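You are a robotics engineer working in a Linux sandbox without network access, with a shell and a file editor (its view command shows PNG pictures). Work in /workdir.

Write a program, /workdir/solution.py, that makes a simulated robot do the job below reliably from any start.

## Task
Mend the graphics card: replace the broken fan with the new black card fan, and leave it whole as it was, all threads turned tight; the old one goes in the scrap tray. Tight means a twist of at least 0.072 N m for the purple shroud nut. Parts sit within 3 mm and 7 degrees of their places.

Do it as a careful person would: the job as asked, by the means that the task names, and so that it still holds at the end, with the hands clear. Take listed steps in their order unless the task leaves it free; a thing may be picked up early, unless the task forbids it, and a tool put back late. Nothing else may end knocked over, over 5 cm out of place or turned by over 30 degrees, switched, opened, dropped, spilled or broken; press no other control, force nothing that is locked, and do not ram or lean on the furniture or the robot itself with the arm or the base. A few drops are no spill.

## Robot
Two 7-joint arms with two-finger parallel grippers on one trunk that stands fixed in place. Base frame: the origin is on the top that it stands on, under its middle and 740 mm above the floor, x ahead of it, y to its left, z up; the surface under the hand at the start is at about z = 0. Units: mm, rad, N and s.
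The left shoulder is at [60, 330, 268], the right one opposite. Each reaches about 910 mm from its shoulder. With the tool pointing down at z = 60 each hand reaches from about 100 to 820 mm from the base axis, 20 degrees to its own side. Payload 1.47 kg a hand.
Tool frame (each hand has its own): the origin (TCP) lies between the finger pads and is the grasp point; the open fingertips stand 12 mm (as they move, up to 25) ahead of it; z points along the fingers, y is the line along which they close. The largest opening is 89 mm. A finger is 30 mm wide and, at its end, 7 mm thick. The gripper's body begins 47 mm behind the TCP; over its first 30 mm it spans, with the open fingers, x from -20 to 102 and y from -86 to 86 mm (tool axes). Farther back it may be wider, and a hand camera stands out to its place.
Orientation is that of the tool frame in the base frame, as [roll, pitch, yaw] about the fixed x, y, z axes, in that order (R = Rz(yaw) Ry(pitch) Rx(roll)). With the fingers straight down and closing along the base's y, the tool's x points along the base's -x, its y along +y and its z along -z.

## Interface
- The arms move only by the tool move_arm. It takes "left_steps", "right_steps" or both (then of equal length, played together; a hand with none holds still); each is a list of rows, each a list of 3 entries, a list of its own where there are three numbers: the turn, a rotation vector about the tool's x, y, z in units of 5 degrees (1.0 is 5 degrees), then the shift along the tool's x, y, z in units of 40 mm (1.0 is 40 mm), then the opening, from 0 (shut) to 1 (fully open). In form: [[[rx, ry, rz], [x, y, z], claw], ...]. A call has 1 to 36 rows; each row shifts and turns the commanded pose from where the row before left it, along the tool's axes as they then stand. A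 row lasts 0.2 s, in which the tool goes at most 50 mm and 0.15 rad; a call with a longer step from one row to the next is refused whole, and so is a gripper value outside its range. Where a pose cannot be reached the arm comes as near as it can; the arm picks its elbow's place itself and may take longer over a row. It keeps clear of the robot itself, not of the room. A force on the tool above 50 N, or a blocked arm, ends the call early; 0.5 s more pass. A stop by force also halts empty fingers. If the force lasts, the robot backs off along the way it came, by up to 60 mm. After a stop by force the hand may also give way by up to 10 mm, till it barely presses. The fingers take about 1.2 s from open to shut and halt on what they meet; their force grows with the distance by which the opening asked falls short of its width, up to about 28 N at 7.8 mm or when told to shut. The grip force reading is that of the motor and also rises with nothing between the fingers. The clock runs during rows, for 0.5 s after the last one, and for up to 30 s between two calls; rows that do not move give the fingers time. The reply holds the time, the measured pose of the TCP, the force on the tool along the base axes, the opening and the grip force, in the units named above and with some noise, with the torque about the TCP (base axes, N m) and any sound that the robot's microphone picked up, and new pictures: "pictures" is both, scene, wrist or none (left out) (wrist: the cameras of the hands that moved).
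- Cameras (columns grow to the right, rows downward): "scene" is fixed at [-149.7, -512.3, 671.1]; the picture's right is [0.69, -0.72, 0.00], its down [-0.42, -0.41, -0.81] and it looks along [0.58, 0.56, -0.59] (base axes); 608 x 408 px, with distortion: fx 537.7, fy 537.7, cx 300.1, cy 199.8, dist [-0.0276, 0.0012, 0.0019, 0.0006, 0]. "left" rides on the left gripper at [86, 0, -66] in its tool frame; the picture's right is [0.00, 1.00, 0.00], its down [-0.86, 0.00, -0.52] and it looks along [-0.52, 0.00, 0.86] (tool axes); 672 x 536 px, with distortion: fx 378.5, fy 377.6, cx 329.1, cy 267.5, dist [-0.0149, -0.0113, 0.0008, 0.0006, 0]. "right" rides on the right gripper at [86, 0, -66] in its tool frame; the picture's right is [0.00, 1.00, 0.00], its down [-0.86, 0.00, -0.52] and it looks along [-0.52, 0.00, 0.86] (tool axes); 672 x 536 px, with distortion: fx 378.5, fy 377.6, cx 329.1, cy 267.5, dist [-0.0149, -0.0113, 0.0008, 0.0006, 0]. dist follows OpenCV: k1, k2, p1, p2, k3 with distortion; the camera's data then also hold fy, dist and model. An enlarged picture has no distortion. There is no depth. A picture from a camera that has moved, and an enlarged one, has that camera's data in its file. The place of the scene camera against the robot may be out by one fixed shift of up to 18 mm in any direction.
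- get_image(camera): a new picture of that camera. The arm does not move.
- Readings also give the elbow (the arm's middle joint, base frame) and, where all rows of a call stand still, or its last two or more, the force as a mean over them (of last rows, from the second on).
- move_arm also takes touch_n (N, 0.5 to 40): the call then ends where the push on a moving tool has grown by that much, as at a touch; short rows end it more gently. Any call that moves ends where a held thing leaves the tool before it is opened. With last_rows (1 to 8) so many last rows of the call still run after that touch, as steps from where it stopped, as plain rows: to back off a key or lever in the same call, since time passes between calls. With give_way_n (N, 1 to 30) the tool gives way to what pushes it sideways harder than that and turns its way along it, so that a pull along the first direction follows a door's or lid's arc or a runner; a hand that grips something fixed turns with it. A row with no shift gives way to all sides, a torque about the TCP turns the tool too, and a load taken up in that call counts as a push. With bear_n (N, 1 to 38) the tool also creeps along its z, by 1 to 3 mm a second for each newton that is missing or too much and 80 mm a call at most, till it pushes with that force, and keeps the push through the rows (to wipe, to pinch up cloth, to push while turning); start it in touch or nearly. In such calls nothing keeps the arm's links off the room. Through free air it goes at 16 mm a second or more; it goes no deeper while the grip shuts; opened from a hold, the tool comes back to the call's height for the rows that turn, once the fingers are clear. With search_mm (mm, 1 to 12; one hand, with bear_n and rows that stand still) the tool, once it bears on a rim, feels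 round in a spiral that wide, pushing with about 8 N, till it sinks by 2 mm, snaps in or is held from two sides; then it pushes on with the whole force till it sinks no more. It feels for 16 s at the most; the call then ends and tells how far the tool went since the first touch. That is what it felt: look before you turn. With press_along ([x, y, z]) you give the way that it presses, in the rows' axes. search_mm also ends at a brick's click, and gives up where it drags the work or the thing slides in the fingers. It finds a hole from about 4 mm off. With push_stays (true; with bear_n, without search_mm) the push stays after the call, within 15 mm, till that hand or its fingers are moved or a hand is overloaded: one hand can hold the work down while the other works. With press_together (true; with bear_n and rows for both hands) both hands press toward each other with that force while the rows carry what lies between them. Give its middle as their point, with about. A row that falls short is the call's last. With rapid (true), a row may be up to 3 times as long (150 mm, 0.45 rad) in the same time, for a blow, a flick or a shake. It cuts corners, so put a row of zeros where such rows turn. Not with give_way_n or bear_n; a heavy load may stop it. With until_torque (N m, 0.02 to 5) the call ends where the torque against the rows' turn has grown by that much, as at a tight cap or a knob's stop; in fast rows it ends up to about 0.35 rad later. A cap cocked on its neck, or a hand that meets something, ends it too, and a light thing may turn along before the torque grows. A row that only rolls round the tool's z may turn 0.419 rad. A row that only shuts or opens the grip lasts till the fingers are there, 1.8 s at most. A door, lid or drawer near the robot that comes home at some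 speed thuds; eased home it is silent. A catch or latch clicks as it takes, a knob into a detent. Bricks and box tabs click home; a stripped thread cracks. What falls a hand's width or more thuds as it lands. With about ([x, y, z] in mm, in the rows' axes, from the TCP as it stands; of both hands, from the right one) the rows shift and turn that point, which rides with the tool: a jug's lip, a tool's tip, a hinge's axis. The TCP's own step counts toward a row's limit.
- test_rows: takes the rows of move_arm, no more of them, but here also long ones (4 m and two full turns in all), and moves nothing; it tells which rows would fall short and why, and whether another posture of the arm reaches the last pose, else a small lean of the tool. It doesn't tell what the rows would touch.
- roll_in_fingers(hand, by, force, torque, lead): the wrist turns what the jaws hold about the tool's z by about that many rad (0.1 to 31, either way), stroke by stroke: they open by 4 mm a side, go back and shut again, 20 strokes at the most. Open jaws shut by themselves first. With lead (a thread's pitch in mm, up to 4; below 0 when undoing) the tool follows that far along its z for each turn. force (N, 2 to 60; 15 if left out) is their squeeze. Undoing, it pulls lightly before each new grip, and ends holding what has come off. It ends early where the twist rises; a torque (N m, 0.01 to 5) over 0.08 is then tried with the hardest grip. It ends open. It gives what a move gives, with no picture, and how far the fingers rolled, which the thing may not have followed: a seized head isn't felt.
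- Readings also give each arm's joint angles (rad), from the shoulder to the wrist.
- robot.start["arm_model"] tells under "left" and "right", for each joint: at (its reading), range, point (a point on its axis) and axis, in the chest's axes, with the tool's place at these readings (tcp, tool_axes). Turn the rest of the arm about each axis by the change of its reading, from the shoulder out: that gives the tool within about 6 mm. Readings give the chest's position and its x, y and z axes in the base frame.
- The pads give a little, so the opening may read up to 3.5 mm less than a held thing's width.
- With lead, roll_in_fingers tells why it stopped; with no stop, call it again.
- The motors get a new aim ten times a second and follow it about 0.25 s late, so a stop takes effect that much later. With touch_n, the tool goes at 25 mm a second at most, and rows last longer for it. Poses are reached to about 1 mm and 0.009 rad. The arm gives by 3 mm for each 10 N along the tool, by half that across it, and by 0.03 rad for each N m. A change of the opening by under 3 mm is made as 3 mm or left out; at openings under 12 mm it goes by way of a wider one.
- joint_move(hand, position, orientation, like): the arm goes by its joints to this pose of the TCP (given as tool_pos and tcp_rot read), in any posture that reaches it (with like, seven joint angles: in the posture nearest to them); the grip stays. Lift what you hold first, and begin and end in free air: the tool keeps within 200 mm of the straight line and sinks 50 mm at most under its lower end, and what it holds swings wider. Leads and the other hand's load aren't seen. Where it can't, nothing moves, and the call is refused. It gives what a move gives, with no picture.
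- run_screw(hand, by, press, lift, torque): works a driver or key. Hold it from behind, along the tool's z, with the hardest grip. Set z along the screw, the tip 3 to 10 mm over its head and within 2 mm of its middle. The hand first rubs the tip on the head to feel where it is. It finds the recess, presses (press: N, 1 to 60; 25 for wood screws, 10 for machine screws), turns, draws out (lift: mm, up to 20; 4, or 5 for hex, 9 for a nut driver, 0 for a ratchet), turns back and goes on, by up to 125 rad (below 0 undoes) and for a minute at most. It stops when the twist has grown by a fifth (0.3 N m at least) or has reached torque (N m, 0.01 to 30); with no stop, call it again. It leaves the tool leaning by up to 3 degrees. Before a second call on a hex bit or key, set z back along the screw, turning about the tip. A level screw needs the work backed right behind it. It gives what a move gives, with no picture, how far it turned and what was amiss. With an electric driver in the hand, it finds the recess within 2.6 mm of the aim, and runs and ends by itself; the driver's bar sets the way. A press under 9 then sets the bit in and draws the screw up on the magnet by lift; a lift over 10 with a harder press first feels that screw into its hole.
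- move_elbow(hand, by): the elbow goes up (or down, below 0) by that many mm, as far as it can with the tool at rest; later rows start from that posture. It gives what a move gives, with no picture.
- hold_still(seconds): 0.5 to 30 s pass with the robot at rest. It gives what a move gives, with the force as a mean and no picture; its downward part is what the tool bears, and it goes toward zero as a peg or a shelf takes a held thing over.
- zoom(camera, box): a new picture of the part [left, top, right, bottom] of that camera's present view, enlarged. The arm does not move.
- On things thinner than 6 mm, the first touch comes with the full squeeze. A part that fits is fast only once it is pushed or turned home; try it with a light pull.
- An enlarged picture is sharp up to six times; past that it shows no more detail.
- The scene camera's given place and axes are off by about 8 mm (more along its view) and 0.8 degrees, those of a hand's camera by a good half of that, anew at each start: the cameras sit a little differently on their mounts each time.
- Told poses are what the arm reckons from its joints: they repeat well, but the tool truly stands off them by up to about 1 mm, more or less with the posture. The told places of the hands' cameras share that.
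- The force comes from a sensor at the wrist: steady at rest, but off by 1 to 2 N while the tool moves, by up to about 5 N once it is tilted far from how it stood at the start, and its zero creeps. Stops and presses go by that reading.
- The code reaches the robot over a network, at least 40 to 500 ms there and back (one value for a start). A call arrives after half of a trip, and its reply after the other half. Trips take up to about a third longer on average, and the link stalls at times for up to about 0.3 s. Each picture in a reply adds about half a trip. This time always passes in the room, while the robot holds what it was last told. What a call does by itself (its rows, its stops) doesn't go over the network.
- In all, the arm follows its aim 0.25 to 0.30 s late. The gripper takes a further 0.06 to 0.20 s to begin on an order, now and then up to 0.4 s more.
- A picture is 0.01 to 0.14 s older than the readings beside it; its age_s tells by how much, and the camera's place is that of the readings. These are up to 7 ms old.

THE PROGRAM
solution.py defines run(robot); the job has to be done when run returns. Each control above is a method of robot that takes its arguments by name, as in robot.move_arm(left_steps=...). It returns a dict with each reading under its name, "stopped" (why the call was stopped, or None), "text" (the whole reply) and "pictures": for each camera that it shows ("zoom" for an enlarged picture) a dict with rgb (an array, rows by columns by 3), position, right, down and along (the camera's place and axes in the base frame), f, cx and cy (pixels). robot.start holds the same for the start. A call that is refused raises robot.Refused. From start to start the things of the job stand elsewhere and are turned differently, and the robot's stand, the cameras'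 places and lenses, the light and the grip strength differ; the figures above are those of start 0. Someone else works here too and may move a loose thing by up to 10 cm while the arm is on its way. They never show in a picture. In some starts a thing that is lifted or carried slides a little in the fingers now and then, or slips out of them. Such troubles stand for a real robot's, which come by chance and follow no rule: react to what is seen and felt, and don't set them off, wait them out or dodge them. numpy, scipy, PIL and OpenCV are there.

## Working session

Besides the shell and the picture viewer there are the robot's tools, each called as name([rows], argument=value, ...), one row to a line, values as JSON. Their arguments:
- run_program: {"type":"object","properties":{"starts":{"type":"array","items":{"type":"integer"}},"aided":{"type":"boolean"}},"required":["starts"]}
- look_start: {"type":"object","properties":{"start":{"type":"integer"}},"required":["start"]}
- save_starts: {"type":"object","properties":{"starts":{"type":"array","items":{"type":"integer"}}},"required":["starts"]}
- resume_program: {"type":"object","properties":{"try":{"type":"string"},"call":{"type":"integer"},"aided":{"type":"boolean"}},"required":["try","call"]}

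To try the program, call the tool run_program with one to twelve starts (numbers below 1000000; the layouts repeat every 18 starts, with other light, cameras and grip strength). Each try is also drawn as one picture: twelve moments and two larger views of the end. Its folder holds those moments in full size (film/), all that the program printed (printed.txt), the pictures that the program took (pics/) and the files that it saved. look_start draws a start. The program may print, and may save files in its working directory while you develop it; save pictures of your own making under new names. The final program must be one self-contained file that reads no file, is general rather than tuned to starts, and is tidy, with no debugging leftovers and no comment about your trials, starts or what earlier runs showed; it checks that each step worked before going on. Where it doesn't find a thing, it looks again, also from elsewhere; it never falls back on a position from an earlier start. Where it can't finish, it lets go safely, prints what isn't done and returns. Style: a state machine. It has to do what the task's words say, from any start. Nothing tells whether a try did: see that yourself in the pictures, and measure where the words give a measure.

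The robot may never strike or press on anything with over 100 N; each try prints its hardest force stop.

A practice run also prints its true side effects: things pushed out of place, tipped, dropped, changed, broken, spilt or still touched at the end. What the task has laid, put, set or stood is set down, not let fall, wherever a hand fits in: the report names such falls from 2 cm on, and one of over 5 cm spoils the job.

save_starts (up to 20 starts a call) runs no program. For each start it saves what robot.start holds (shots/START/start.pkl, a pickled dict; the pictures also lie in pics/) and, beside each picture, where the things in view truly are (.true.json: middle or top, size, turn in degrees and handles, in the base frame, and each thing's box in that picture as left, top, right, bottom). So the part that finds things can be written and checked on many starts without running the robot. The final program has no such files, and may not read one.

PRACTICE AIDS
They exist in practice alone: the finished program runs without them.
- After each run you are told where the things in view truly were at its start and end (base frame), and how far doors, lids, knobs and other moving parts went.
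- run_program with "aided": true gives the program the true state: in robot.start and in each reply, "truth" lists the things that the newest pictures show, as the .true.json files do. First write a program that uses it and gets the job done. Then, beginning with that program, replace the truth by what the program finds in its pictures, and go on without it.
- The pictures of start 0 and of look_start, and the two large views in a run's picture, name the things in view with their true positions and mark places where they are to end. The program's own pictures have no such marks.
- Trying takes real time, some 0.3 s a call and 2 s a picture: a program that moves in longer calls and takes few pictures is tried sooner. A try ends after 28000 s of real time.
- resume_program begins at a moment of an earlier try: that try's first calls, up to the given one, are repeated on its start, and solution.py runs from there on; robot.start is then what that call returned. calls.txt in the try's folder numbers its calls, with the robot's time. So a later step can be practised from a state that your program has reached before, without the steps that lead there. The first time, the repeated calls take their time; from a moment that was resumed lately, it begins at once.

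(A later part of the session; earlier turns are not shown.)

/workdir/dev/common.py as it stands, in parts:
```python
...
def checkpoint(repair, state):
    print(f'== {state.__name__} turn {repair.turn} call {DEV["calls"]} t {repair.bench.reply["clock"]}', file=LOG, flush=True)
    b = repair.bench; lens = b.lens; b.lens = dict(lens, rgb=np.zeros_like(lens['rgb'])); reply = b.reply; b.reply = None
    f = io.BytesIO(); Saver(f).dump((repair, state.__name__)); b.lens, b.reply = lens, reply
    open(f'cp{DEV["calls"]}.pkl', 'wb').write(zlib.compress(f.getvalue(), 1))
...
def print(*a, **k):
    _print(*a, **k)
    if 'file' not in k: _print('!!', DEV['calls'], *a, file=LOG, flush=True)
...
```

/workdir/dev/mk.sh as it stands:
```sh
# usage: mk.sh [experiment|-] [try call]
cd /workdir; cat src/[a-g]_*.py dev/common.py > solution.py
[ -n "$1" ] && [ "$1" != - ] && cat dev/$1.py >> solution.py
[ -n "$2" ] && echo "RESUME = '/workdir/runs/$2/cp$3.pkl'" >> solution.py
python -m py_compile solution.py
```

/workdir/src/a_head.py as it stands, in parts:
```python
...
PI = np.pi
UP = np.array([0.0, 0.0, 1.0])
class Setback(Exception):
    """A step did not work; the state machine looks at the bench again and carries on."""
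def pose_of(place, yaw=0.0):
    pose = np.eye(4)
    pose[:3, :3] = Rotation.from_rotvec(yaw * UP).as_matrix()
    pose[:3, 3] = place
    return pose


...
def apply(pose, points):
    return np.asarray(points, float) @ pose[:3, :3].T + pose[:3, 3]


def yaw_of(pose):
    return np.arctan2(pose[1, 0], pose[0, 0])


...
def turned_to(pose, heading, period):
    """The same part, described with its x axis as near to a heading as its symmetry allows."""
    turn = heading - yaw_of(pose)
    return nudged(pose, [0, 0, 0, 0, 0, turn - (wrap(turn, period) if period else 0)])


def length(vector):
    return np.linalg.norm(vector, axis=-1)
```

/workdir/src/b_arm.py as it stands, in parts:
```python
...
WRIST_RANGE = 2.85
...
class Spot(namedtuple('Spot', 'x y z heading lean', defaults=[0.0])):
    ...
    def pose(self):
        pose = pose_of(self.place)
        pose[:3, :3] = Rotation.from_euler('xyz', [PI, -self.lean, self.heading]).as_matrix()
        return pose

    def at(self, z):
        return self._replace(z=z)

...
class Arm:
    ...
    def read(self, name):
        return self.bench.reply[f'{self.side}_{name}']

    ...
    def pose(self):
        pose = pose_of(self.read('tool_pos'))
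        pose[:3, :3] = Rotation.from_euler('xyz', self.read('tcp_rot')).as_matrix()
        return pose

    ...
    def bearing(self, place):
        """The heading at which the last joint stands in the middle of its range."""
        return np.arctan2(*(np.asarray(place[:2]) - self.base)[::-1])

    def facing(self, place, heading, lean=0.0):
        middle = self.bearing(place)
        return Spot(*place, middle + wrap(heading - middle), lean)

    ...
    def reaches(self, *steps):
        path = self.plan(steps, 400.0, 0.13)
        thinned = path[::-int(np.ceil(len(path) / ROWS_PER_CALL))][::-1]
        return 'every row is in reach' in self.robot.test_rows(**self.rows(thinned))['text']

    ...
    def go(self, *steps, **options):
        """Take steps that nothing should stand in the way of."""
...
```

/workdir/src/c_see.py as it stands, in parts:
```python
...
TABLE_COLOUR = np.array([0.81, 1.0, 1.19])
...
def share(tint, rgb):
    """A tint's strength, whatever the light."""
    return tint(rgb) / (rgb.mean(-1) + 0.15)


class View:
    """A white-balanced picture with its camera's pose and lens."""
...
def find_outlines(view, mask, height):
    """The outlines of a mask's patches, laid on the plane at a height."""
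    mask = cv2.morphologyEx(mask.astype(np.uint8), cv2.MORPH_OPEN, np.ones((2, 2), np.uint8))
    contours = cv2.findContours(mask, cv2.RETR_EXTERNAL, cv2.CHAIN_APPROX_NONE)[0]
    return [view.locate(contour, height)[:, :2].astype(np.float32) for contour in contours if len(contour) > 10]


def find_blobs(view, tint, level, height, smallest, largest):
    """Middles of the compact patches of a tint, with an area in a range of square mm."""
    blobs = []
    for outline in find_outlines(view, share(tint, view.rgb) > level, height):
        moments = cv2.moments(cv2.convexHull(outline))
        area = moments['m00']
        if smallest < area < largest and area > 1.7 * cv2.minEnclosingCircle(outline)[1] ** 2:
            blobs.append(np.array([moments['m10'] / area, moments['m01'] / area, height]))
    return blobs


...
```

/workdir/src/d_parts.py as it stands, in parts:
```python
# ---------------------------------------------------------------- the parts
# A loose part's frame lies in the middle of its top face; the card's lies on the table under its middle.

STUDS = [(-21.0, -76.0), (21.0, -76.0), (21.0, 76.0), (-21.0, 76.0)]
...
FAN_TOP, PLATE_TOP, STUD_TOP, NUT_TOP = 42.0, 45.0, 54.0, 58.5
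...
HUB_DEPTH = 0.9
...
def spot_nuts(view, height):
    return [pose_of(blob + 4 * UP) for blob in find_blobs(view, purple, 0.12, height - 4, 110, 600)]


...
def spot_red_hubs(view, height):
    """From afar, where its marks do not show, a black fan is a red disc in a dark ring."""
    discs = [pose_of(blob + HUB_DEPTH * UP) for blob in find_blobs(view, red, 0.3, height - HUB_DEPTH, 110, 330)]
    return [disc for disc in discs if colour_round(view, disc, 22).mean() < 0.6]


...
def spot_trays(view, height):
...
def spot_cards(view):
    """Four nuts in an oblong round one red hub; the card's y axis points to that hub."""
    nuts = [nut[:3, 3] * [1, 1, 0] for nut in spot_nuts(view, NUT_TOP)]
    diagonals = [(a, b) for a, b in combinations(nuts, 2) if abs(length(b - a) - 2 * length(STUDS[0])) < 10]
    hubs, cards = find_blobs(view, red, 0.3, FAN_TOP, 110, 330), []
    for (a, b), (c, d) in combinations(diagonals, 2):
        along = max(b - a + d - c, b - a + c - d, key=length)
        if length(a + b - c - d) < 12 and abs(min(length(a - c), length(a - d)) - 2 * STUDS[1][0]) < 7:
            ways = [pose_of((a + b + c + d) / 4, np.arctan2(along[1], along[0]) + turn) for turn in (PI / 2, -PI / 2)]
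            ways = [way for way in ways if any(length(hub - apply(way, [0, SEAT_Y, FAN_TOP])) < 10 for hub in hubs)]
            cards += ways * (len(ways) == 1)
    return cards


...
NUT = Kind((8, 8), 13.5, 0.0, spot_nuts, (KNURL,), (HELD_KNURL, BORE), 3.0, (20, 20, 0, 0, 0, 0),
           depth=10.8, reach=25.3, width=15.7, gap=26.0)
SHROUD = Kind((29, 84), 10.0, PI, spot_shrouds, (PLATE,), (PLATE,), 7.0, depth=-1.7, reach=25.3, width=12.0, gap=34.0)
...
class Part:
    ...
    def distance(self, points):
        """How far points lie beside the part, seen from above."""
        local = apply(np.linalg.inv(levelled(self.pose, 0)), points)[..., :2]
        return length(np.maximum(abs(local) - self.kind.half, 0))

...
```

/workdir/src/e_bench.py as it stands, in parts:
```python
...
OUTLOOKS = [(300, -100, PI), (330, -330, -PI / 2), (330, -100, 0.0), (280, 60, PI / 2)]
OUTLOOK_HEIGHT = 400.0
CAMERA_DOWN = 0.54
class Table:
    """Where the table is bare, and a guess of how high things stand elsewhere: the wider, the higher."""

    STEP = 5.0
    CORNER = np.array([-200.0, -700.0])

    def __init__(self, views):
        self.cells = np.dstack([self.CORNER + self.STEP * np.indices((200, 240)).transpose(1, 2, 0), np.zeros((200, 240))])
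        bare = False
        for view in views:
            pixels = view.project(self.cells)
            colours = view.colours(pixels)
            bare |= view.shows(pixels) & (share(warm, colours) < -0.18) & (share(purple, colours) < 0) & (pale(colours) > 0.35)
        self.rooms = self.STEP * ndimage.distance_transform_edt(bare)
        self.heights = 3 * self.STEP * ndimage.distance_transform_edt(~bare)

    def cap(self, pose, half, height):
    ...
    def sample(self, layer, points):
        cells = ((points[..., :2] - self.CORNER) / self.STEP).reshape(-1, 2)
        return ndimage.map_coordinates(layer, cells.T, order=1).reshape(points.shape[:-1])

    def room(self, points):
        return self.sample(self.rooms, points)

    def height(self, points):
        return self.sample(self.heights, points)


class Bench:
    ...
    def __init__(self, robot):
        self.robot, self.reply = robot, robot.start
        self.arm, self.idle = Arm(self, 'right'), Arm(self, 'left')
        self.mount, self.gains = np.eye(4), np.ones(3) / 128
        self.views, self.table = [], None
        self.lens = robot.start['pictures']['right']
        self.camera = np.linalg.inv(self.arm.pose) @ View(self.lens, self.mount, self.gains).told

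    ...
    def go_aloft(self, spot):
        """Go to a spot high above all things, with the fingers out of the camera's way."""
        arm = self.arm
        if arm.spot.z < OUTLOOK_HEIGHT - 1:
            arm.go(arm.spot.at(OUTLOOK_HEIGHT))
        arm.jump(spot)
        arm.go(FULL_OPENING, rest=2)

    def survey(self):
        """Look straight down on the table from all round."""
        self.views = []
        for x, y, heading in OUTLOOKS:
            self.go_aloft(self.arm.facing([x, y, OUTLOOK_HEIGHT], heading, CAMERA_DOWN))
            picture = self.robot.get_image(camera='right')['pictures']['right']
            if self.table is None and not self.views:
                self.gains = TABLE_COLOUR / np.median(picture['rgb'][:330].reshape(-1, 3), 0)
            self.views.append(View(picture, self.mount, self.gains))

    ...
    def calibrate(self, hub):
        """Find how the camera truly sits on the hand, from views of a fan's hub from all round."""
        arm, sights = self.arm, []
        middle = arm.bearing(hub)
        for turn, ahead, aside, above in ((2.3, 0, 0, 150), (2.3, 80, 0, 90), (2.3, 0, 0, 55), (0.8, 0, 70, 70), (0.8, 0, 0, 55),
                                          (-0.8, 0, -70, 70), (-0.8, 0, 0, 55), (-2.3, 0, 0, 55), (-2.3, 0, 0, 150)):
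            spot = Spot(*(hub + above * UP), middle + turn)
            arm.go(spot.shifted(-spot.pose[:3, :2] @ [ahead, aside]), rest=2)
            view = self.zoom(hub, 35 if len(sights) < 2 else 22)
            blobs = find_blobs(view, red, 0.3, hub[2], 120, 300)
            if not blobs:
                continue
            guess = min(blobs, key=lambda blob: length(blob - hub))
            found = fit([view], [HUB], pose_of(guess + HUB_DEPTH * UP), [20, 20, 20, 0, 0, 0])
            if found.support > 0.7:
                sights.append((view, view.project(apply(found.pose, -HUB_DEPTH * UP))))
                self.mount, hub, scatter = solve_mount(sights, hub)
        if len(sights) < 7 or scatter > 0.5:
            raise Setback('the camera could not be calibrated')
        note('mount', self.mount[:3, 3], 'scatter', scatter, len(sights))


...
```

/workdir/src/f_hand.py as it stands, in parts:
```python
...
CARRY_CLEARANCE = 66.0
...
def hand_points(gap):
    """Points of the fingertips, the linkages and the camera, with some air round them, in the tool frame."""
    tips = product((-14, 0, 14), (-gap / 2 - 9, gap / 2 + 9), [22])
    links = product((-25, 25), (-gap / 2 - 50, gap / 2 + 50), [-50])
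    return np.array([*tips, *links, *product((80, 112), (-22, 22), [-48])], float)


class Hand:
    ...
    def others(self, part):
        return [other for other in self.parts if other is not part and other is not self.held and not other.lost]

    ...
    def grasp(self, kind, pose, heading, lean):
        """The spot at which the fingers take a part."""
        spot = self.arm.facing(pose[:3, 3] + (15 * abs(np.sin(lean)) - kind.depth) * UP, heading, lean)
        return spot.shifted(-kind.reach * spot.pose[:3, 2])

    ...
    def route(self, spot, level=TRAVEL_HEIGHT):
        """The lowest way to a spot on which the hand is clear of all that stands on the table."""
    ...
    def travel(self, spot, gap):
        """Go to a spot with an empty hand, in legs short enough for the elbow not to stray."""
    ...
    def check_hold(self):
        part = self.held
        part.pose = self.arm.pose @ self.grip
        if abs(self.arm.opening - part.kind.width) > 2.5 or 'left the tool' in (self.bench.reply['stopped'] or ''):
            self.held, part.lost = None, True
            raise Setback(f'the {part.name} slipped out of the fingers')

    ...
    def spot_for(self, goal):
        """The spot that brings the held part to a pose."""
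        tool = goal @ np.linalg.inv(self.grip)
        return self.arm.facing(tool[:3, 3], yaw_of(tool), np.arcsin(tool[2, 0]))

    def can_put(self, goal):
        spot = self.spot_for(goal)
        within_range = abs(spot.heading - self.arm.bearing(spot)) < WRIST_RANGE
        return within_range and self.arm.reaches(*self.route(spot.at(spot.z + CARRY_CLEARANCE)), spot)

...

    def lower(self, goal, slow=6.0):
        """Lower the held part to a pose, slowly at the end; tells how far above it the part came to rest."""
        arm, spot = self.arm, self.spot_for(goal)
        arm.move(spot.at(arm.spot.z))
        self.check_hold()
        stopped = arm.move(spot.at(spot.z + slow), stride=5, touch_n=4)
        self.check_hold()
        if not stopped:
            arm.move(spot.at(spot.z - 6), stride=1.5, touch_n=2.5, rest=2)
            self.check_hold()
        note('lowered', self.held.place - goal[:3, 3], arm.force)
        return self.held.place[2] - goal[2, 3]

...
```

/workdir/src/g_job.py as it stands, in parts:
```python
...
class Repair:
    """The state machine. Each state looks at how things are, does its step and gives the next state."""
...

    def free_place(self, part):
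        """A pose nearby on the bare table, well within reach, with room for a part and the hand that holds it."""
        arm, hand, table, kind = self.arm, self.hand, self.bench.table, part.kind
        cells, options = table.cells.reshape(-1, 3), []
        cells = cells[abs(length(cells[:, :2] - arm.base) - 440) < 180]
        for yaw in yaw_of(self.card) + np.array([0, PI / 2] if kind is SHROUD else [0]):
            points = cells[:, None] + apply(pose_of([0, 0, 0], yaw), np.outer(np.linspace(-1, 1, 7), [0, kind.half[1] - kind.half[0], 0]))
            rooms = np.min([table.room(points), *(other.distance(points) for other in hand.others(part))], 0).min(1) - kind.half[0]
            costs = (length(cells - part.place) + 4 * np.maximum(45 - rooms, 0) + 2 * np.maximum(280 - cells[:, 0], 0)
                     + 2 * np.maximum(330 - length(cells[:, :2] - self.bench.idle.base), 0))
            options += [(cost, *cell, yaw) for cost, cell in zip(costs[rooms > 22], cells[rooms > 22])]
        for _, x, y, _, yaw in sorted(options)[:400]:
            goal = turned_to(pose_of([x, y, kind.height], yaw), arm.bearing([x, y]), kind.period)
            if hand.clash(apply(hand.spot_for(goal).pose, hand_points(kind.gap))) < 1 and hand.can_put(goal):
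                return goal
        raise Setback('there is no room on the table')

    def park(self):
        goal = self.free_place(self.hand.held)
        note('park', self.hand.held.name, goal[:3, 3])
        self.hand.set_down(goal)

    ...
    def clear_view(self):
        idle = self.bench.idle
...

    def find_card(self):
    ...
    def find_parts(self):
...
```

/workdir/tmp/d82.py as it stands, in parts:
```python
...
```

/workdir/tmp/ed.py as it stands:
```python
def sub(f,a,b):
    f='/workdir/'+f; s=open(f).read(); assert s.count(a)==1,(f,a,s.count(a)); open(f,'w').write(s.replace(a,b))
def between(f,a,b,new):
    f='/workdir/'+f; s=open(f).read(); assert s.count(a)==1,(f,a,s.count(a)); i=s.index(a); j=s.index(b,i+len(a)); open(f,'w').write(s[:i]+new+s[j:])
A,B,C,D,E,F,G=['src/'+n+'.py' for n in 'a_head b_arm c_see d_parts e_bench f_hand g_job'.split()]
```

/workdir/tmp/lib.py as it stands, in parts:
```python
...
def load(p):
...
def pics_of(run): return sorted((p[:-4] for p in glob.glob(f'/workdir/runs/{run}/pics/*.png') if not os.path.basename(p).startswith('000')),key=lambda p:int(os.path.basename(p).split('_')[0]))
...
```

```bash
cd /workdir && cut -c1-260 runs/010_start0/printed.txt | grep -n -B6 -A4 "left the"; echo; cut -c1-260 runs/011_start0/printed.txt | grep -n -B6 -A5 "left the"
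```

```text
16-    T white fan shroud [329.0, -100.0, 97.0] -90.0 0 [88.0, 107.0]
17-    T purple shroud nut [280.0, -340.0, 7.0] 115.0 0 [0.0, 13.0]
18-    T purple shroud nut [329.0, -340.0, 7.0] 119.0 0 [0.0, 13.0]
19-    T purple shroud nut [280.0, -290.0, 7.0] 110.0 0 [0.0, 13.0]
20-    T purple shroud nut [329.0, -290.0, 7.0] 120.0 0 [0.0, 13.0]
21-right go [ 225. -100.  125.] {} -> [224.8 -99.7 124.9] [-0.002  0.    -0.   ] F [0.1, -0.1, 0.4] [0.01, 0.0, 0.0] op 10.0 17.5 None t 528.5
22:right go [ 225. -100.   50.] {} -> [ 224.7 -100.1  115.1] [-0.002  0.002 -0.   ] F [-0.2, -0.2, 0.3] [0.03, -0.03, 0.0] op 0.0 21.2 stopped in row 1 (right hand): the held thing left the tool; the commanded pose is now the measured one t 529.2
23-Traceback (most recent call last):
24-  File "<frozen runpy>", line 203, in _run_module_as_main
25-  File "<frozen runpy>", line 88, in _run_code

26-right go [ 330. -136.   57.] {'touch_n': 5} -> [ 329.9 -136.6   56.6] [-0.001  0.005 -0.   ] F [-0.2, -0.1, 0.5] [0.01, -0.03, 0.0] op 66.0 0.1 None t 544.9
27-grip 0 clock: 546.8 | tool_pos: [329.9, -136.7, 56.7] | tcp_rot: [3.141, -0.005, 1.571] | contact_force: [-0.2, 0.0, 0.6] | mean force: [-0.14, -0.01, 0.57] | moment: [-0.02, -0.02, 0.0] | opening: 50.1 | gripper_force: 27.5 | joint angles: [0.646, -0.106, -0.
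28-    T broken fan [330.0, -136.0, 36.0] -90.0 0 [30.0, 42.0]
29-right go [ 330. -136.   70.] {'touch_n': 8} -> [ 330.1 -136.3   69.6] [-0.001  0.005 -0.   ] F [-0.3, -0.1, 0.0] [0.0, -0.04, 0.0] op 50.1 26.8 None t 549.6
30-right go [ 330. -136.   90.] {} -> [ 329.5 -136.5   89.7] [ 0.002  0.003 -0.   ] F [-0.4, -0.1, 0.1] [0.0, -0.04, 0.0] op 50.1 26.7 None t 550.5
31-    T broken fan [329.0, -136.0, 69.0] -90.0 0 [63.0, 75.0]
32:right go [315. 130.  90.] {} -> [315.5 130.8  89.7] [ 0.004 -0.    -0.   ] F [-0.1, -0.1, 0.3] [0.01, -0.01, 0.0] op 29.6 1.4 stopped in row 18 (right hand): the held thing left the tool; the commanded pose is now the measured one t 555.1
33-right go [315. 130.  40.] {} -> [314.7 130.6  40.4] [0. 0. 0.] F [0.1, 0.2, 1.7] [0.02, -0.04, 0.01] op 0.0 15.8 None t 556.2
34-right go [315. 130.  15.] {'touch_n': 2} -> [314.6 130.1  40.4] [0. 0. 0.] F [-0.2, -0.2, 1.1] [0.02, -0.02, 0.01] op 0.0 16.4 stopped in row 2 (right hand): the force on the tool changed by as much as was asked; the commanded pose now lies on the row's line, 
35-    T broken fan [317.0, 115.0, 10.0] -90.0 0 [4.0, 16.0]
36-grip 64 clock: 559.5 | tool_pos: [315.0, 129.9, 40.1] | tcp_rot: [-3.138, 0.0, 1.571] | contact_force: [-0.1, 0.0, 0.3] | mean force: [-0.17, -0.08, 0.7] | moment: [0.0, 0.0, 0.0] | opening: 64.4 | gripper_force: 0.1 | joint angles: [0.888, 0.466, 0.183, 2.012
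37-right go [315. 130. 120.] {} -> [314.6 129.5 120.1] [0. 0. 0.] F [-0.46, -0.35, 0.67] [0.01, -0.01, 0.0] op 64.4 0.1 None t 561.0
```

```bash
cd /workdir && rm -rf tmp/src_v2 && cp -r src tmp/src_v2 && cat > tmp/e1.py <<'E'
exec(open('/workdir/tmp/ed.py').read())
between(C,'def find_blobs(','\n\n# ------','''def find_blobs(view, tint, levels, height, smallest, largest):
    """Middles of the compact patches where a tint is over one of the levels, with an area in a range of square mm."""
    blobs, strength = [], share(tint, view.rgb)
    for outline in (outline for level in levels for outline in find_outlines(view, strength > level, height)):
        moments = cv2.moments(cv2.convexHull(outline))
        area = moments['m00']
        if smallest < area < largest and area > 1.7 * cv2.minEnclosingCircle(outline)[1] ** 2:
            middle = np.array([moments['m10'] / area, moments['m01'] / area, height])
            blobs += [middle] * all(length(middle - other) > 8 for other in blobs)
    return blobs
''')
sub(D,'''    return [pose_of(blob + 4 * UP) for blob in find_blobs(view, purple, 0.12, height - 4, 110, 600)]
''','''    return [pose_of(blob + 4 * UP) for blob in find_blobs(view, purple, (0.06, 0.09, 0.13), height - 4, 110, 600)]


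def spot_hubs(view, height):
    return find_blobs(view, red, (0.3, 0.45), height, 110, 330)
''')
sub(D,'find_blobs(view, red, 0.3, height - HUB_DEPTH, 110, 330)','spot_hubs(view, height - HUB_DEPTH)')
sub(D,'find_blobs(view, red, 0.3, FAN_TOP, 110, 330)','spot_hubs(view, FAN_TOP)')
sub(E,'find_blobs(view, red, 0.3, hub[2], 120, 300)','spot_hubs(view, hub[2])')
sub(E,'''how high things stand elsewhere: the wider, the higher."""''','''how high things stand elsewhere: they rise steeply from their near side."""''')
sub(E,'''        self.heights = 3 * self.STEP * ndimage.distance_transform_edt(~bare)
''','''        ahead = self.STEP * np.arange(len(bare))[:, None]
        self.heights = 3 * (ahead - np.maximum.accumulate(ahead * bare))
''')
sub(E,'''        return self.sample(self.heights, points)
''','''        return np.max([self.sample(self.heights, points + [0, aside, 0]) for aside in (-10, 0, 10)], 0)

    def elbow_room(self, points):
        """How far points lie from anything tall."""
        return self.sample(self.STEP * ndimage.distance_transform_edt(self.heights < 100), points)
''')
sub(E,'''        """Look straight down on the table from all round."""
        self.views = []
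        for x, y, heading in OUTLOOKS:
            self.go_aloft(self.arm.facing([x, y, OUTLOOK_HEIGHT], heading, CAMERA_DOWN))
''','''        """Look straight down on the table from all round, each time from somewhat other places."""
        shift = 45 * min(self.surveys, 1) * np.array([np.cos(2.4 * self.surveys), np.sin(2.4 * self.surveys), 0])
        self.views, self.surveys = [], self.surveys + 1
        for x, y, heading in OUTLOOKS:
            self.go_aloft(self.arm.facing([x, y, OUTLOOK_HEIGHT] + shift, heading, CAMERA_DOWN))
''')
sub(E,'self.views, self.table = [], None','self.views, self.surveys, self.table = [], 0, None')
between(G,'    def free_place(','    def park(','''    def free_place(self, part):
        """A pose nearby on the bare table, well within reach, with room for a part and the hand that holds it."""
        arm, hand, table, kind = self.arm, self.hand, self.bench.table, part.kind
        cells, roomy, options = table.cells[::3, ::3].reshape(-1, 3), [], []
        cells = cells[abs(length(cells[:, :2] - arm.base) - 440) < 180]
        awkward = 3 * np.maximum(170 - table.elbow_room(cells), 0) + np.maximum(260 - cells[:, 0], 0)
        for yaw in yaw_of(self.card) + np.array([0, PI / 2] if kind is SHROUD else [0]):
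            points = cells[:, None] + apply(pose_of([0, 0, 0], yaw), np.outer(np.linspace(-1, 1, 7), [0, kind.half[1] - kind.half[0], 0]))
            rooms = np.min([table.room(points), *(other.distance(points) for other in hand.others(part))], 0).min(1) - kind.half[0]
            costs = length(cells - part.place) + 4 * np.maximum(45 - rooms, 0) + awkward
            roomy += [(cost, x, y, yaw) for cost, (x, y, _) in zip(costs[rooms > 22], cells[rooms > 22])]
        for cost, x, y, yaw in sorted(roomy)[:250]:
            goal = turned_to(pose_of([x, y, kind.height], yaw), arm.bearing([x, y]), kind.period)
            clash = hand.clash(apply(hand.spot_for(goal).pose, hand_points(kind.gap)))
            options.append((cost + 100 * clash + max(step.z for step in hand.route_for(goal)), goal))
        for _, goal in sorted(options, key=lambda option: option[0]):
            if hand.can_put(goal):
                return goal
        raise Setback('there is no room on the table')

''')
between(F,'    def can_put(','    def lower(','''    def route_for(self, goal):
        """The way that takes the held part over all other parts to above a pose."""
        spot = self.spot_for(goal)
        level = spot.z - goal[2, 3] + self.held.kind.height + CARRY_CLEARANCE
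        return self.route(spot.at(level), level)

    def can_put(self, goal):
        spot = self.spot_for(goal)
        within_range = abs(spot.heading - self.arm.bearing(spot)) < WRIST_RANGE
        return within_range and self.arm.reaches(*self.route_for(goal), spot)

    def carry(self, goal):
        """Bring the held part over a pose."""
        arm = self.arm
        try:
            arm.go(arm.spot.at(max(self.route_for(goal)[-1].z, arm.spot.z)), stride=10)
            arm.go(*self.route_for(goal), stride=25, rest=2)
        finally:
            self.check_hold()

''')
E
python tmp/e1.py && cat > dev/e_plan.py <<'E'
def _run(robot):
    r = Repair(robot); r.clear_view(); r.find_card(); r.find_parts()
    print('cards', [len(spot_cards(v)) for v in r.bench.views], end=' ')
    arm, hand = r.arm, r.hand
    import time; t = time.process_time(); out = []
    for part in r.nuts + [r.shroud]:
        spot = hand.grasp(part.kind, part.pose, arm.bearing(part.place) + 2.3 if part.kind is NUT else yaw_of(turned_to(part.pose, arm.bearing(part.place), PI)), 0.0)
        hand.travel(spot.at(130), 30) if part is r.nuts[0] else None
        hand.held, hand.grip = part, np.linalg.inv(spot.pose) @ turned_to(part.pose, spot.heading, part.kind.period)
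        part.pose = goal = r.free_place(part); hand.held = None
        out.append(goal[:2, 3].round().astype(int).tolist())
    print(out, 'cpu %.1f' % (time.process_time() - t))
    checkpoint(r, r.undo_nut)
E
sh dev/mk.sh e_plan && python tmp/d82.py 2>&1 | sed 's/purple max.*//' | paste - - - - - | cut -c1-14,120- | head
```

```text
026_start73 meeback (most recent call last):	  File "/workdir/tmp/d82.py", line 13, in <module>	    nuts=spot_nuts(v,NUT_TOP); hubs=find_blobs(v,red,0.3,FAN_TOP,110,330)	                                    ~~~~~~~~~~^^^^^^^^^^^^^^^^^^^^^^^^^^^
  File "<strin
```

```bash
cd /workdir && cat > tmp/d82.py <<'E'
exec(open('/workdir/tmp/lib.py').read())
for run in sorted(glob.glob(f'/workdir/runs/{sys.argv[1]}_start*')):
    run=os.path.basename(run)
    P=pics_of(run)[:4]
    if len(P)<4: continue
    pics=[load(p) for p in P]
    med=np.median(pics[0]['rgb'][:330].reshape(-1,3),0); gains=TABLE_COLOUR/med
    V=[View(p,np.eye(4),gains) for p in pics]
    print(run,med,[(len(spot_nuts(v,NUT_TOP)),len(spot_red_hubs(v,12)),len(spot_trays(v,24)),len(spot_cards(v))) for v in V])
E
python tmp/d82.py 026
```

```text
026_start73 [ 84. 105. 130.] [(4, 3, 1, 1), (2, 1, 0, 0), (4, 2, 1, 1), (5, 3, 1, 1)]
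026_start75 [ 90. 115. 143.] [(4, 3, 1, 1), (2, 0, 0, 0), (4, 2, 0, 1), (5, 2, 1, 1)]
026_start77 [ 97. 122. 150.] [(5, 1, 1, 1), (2, 2, 0, 0), (5, 1, 0, 1), (4, 1, 1, 1)]
026_start80 [117. 141. 171.] [(5, 2, 1, 1), (2, 1, 0, 0), (5, 3, 1, 1), (5, 2, 1, 1)]
026_start82 [101. 122. 140.] [(4, 2, 1, 1), (2, 0, 0, 0), (4, 3, 1, 1), (5, 2, 1, 1)]
026_start84 [116. 143. 167.] [(5, 2, 1, 1), (2, 1, 0, 0), (5, 3, 1, 1), (4, 3, 1, 1)]
026_start87 [ 93. 110. 130.] [(5, 2, 1, 1), (2, 0, 0, 0), (5, 2, 1, 1), (4, 1, 1, 1)]
```

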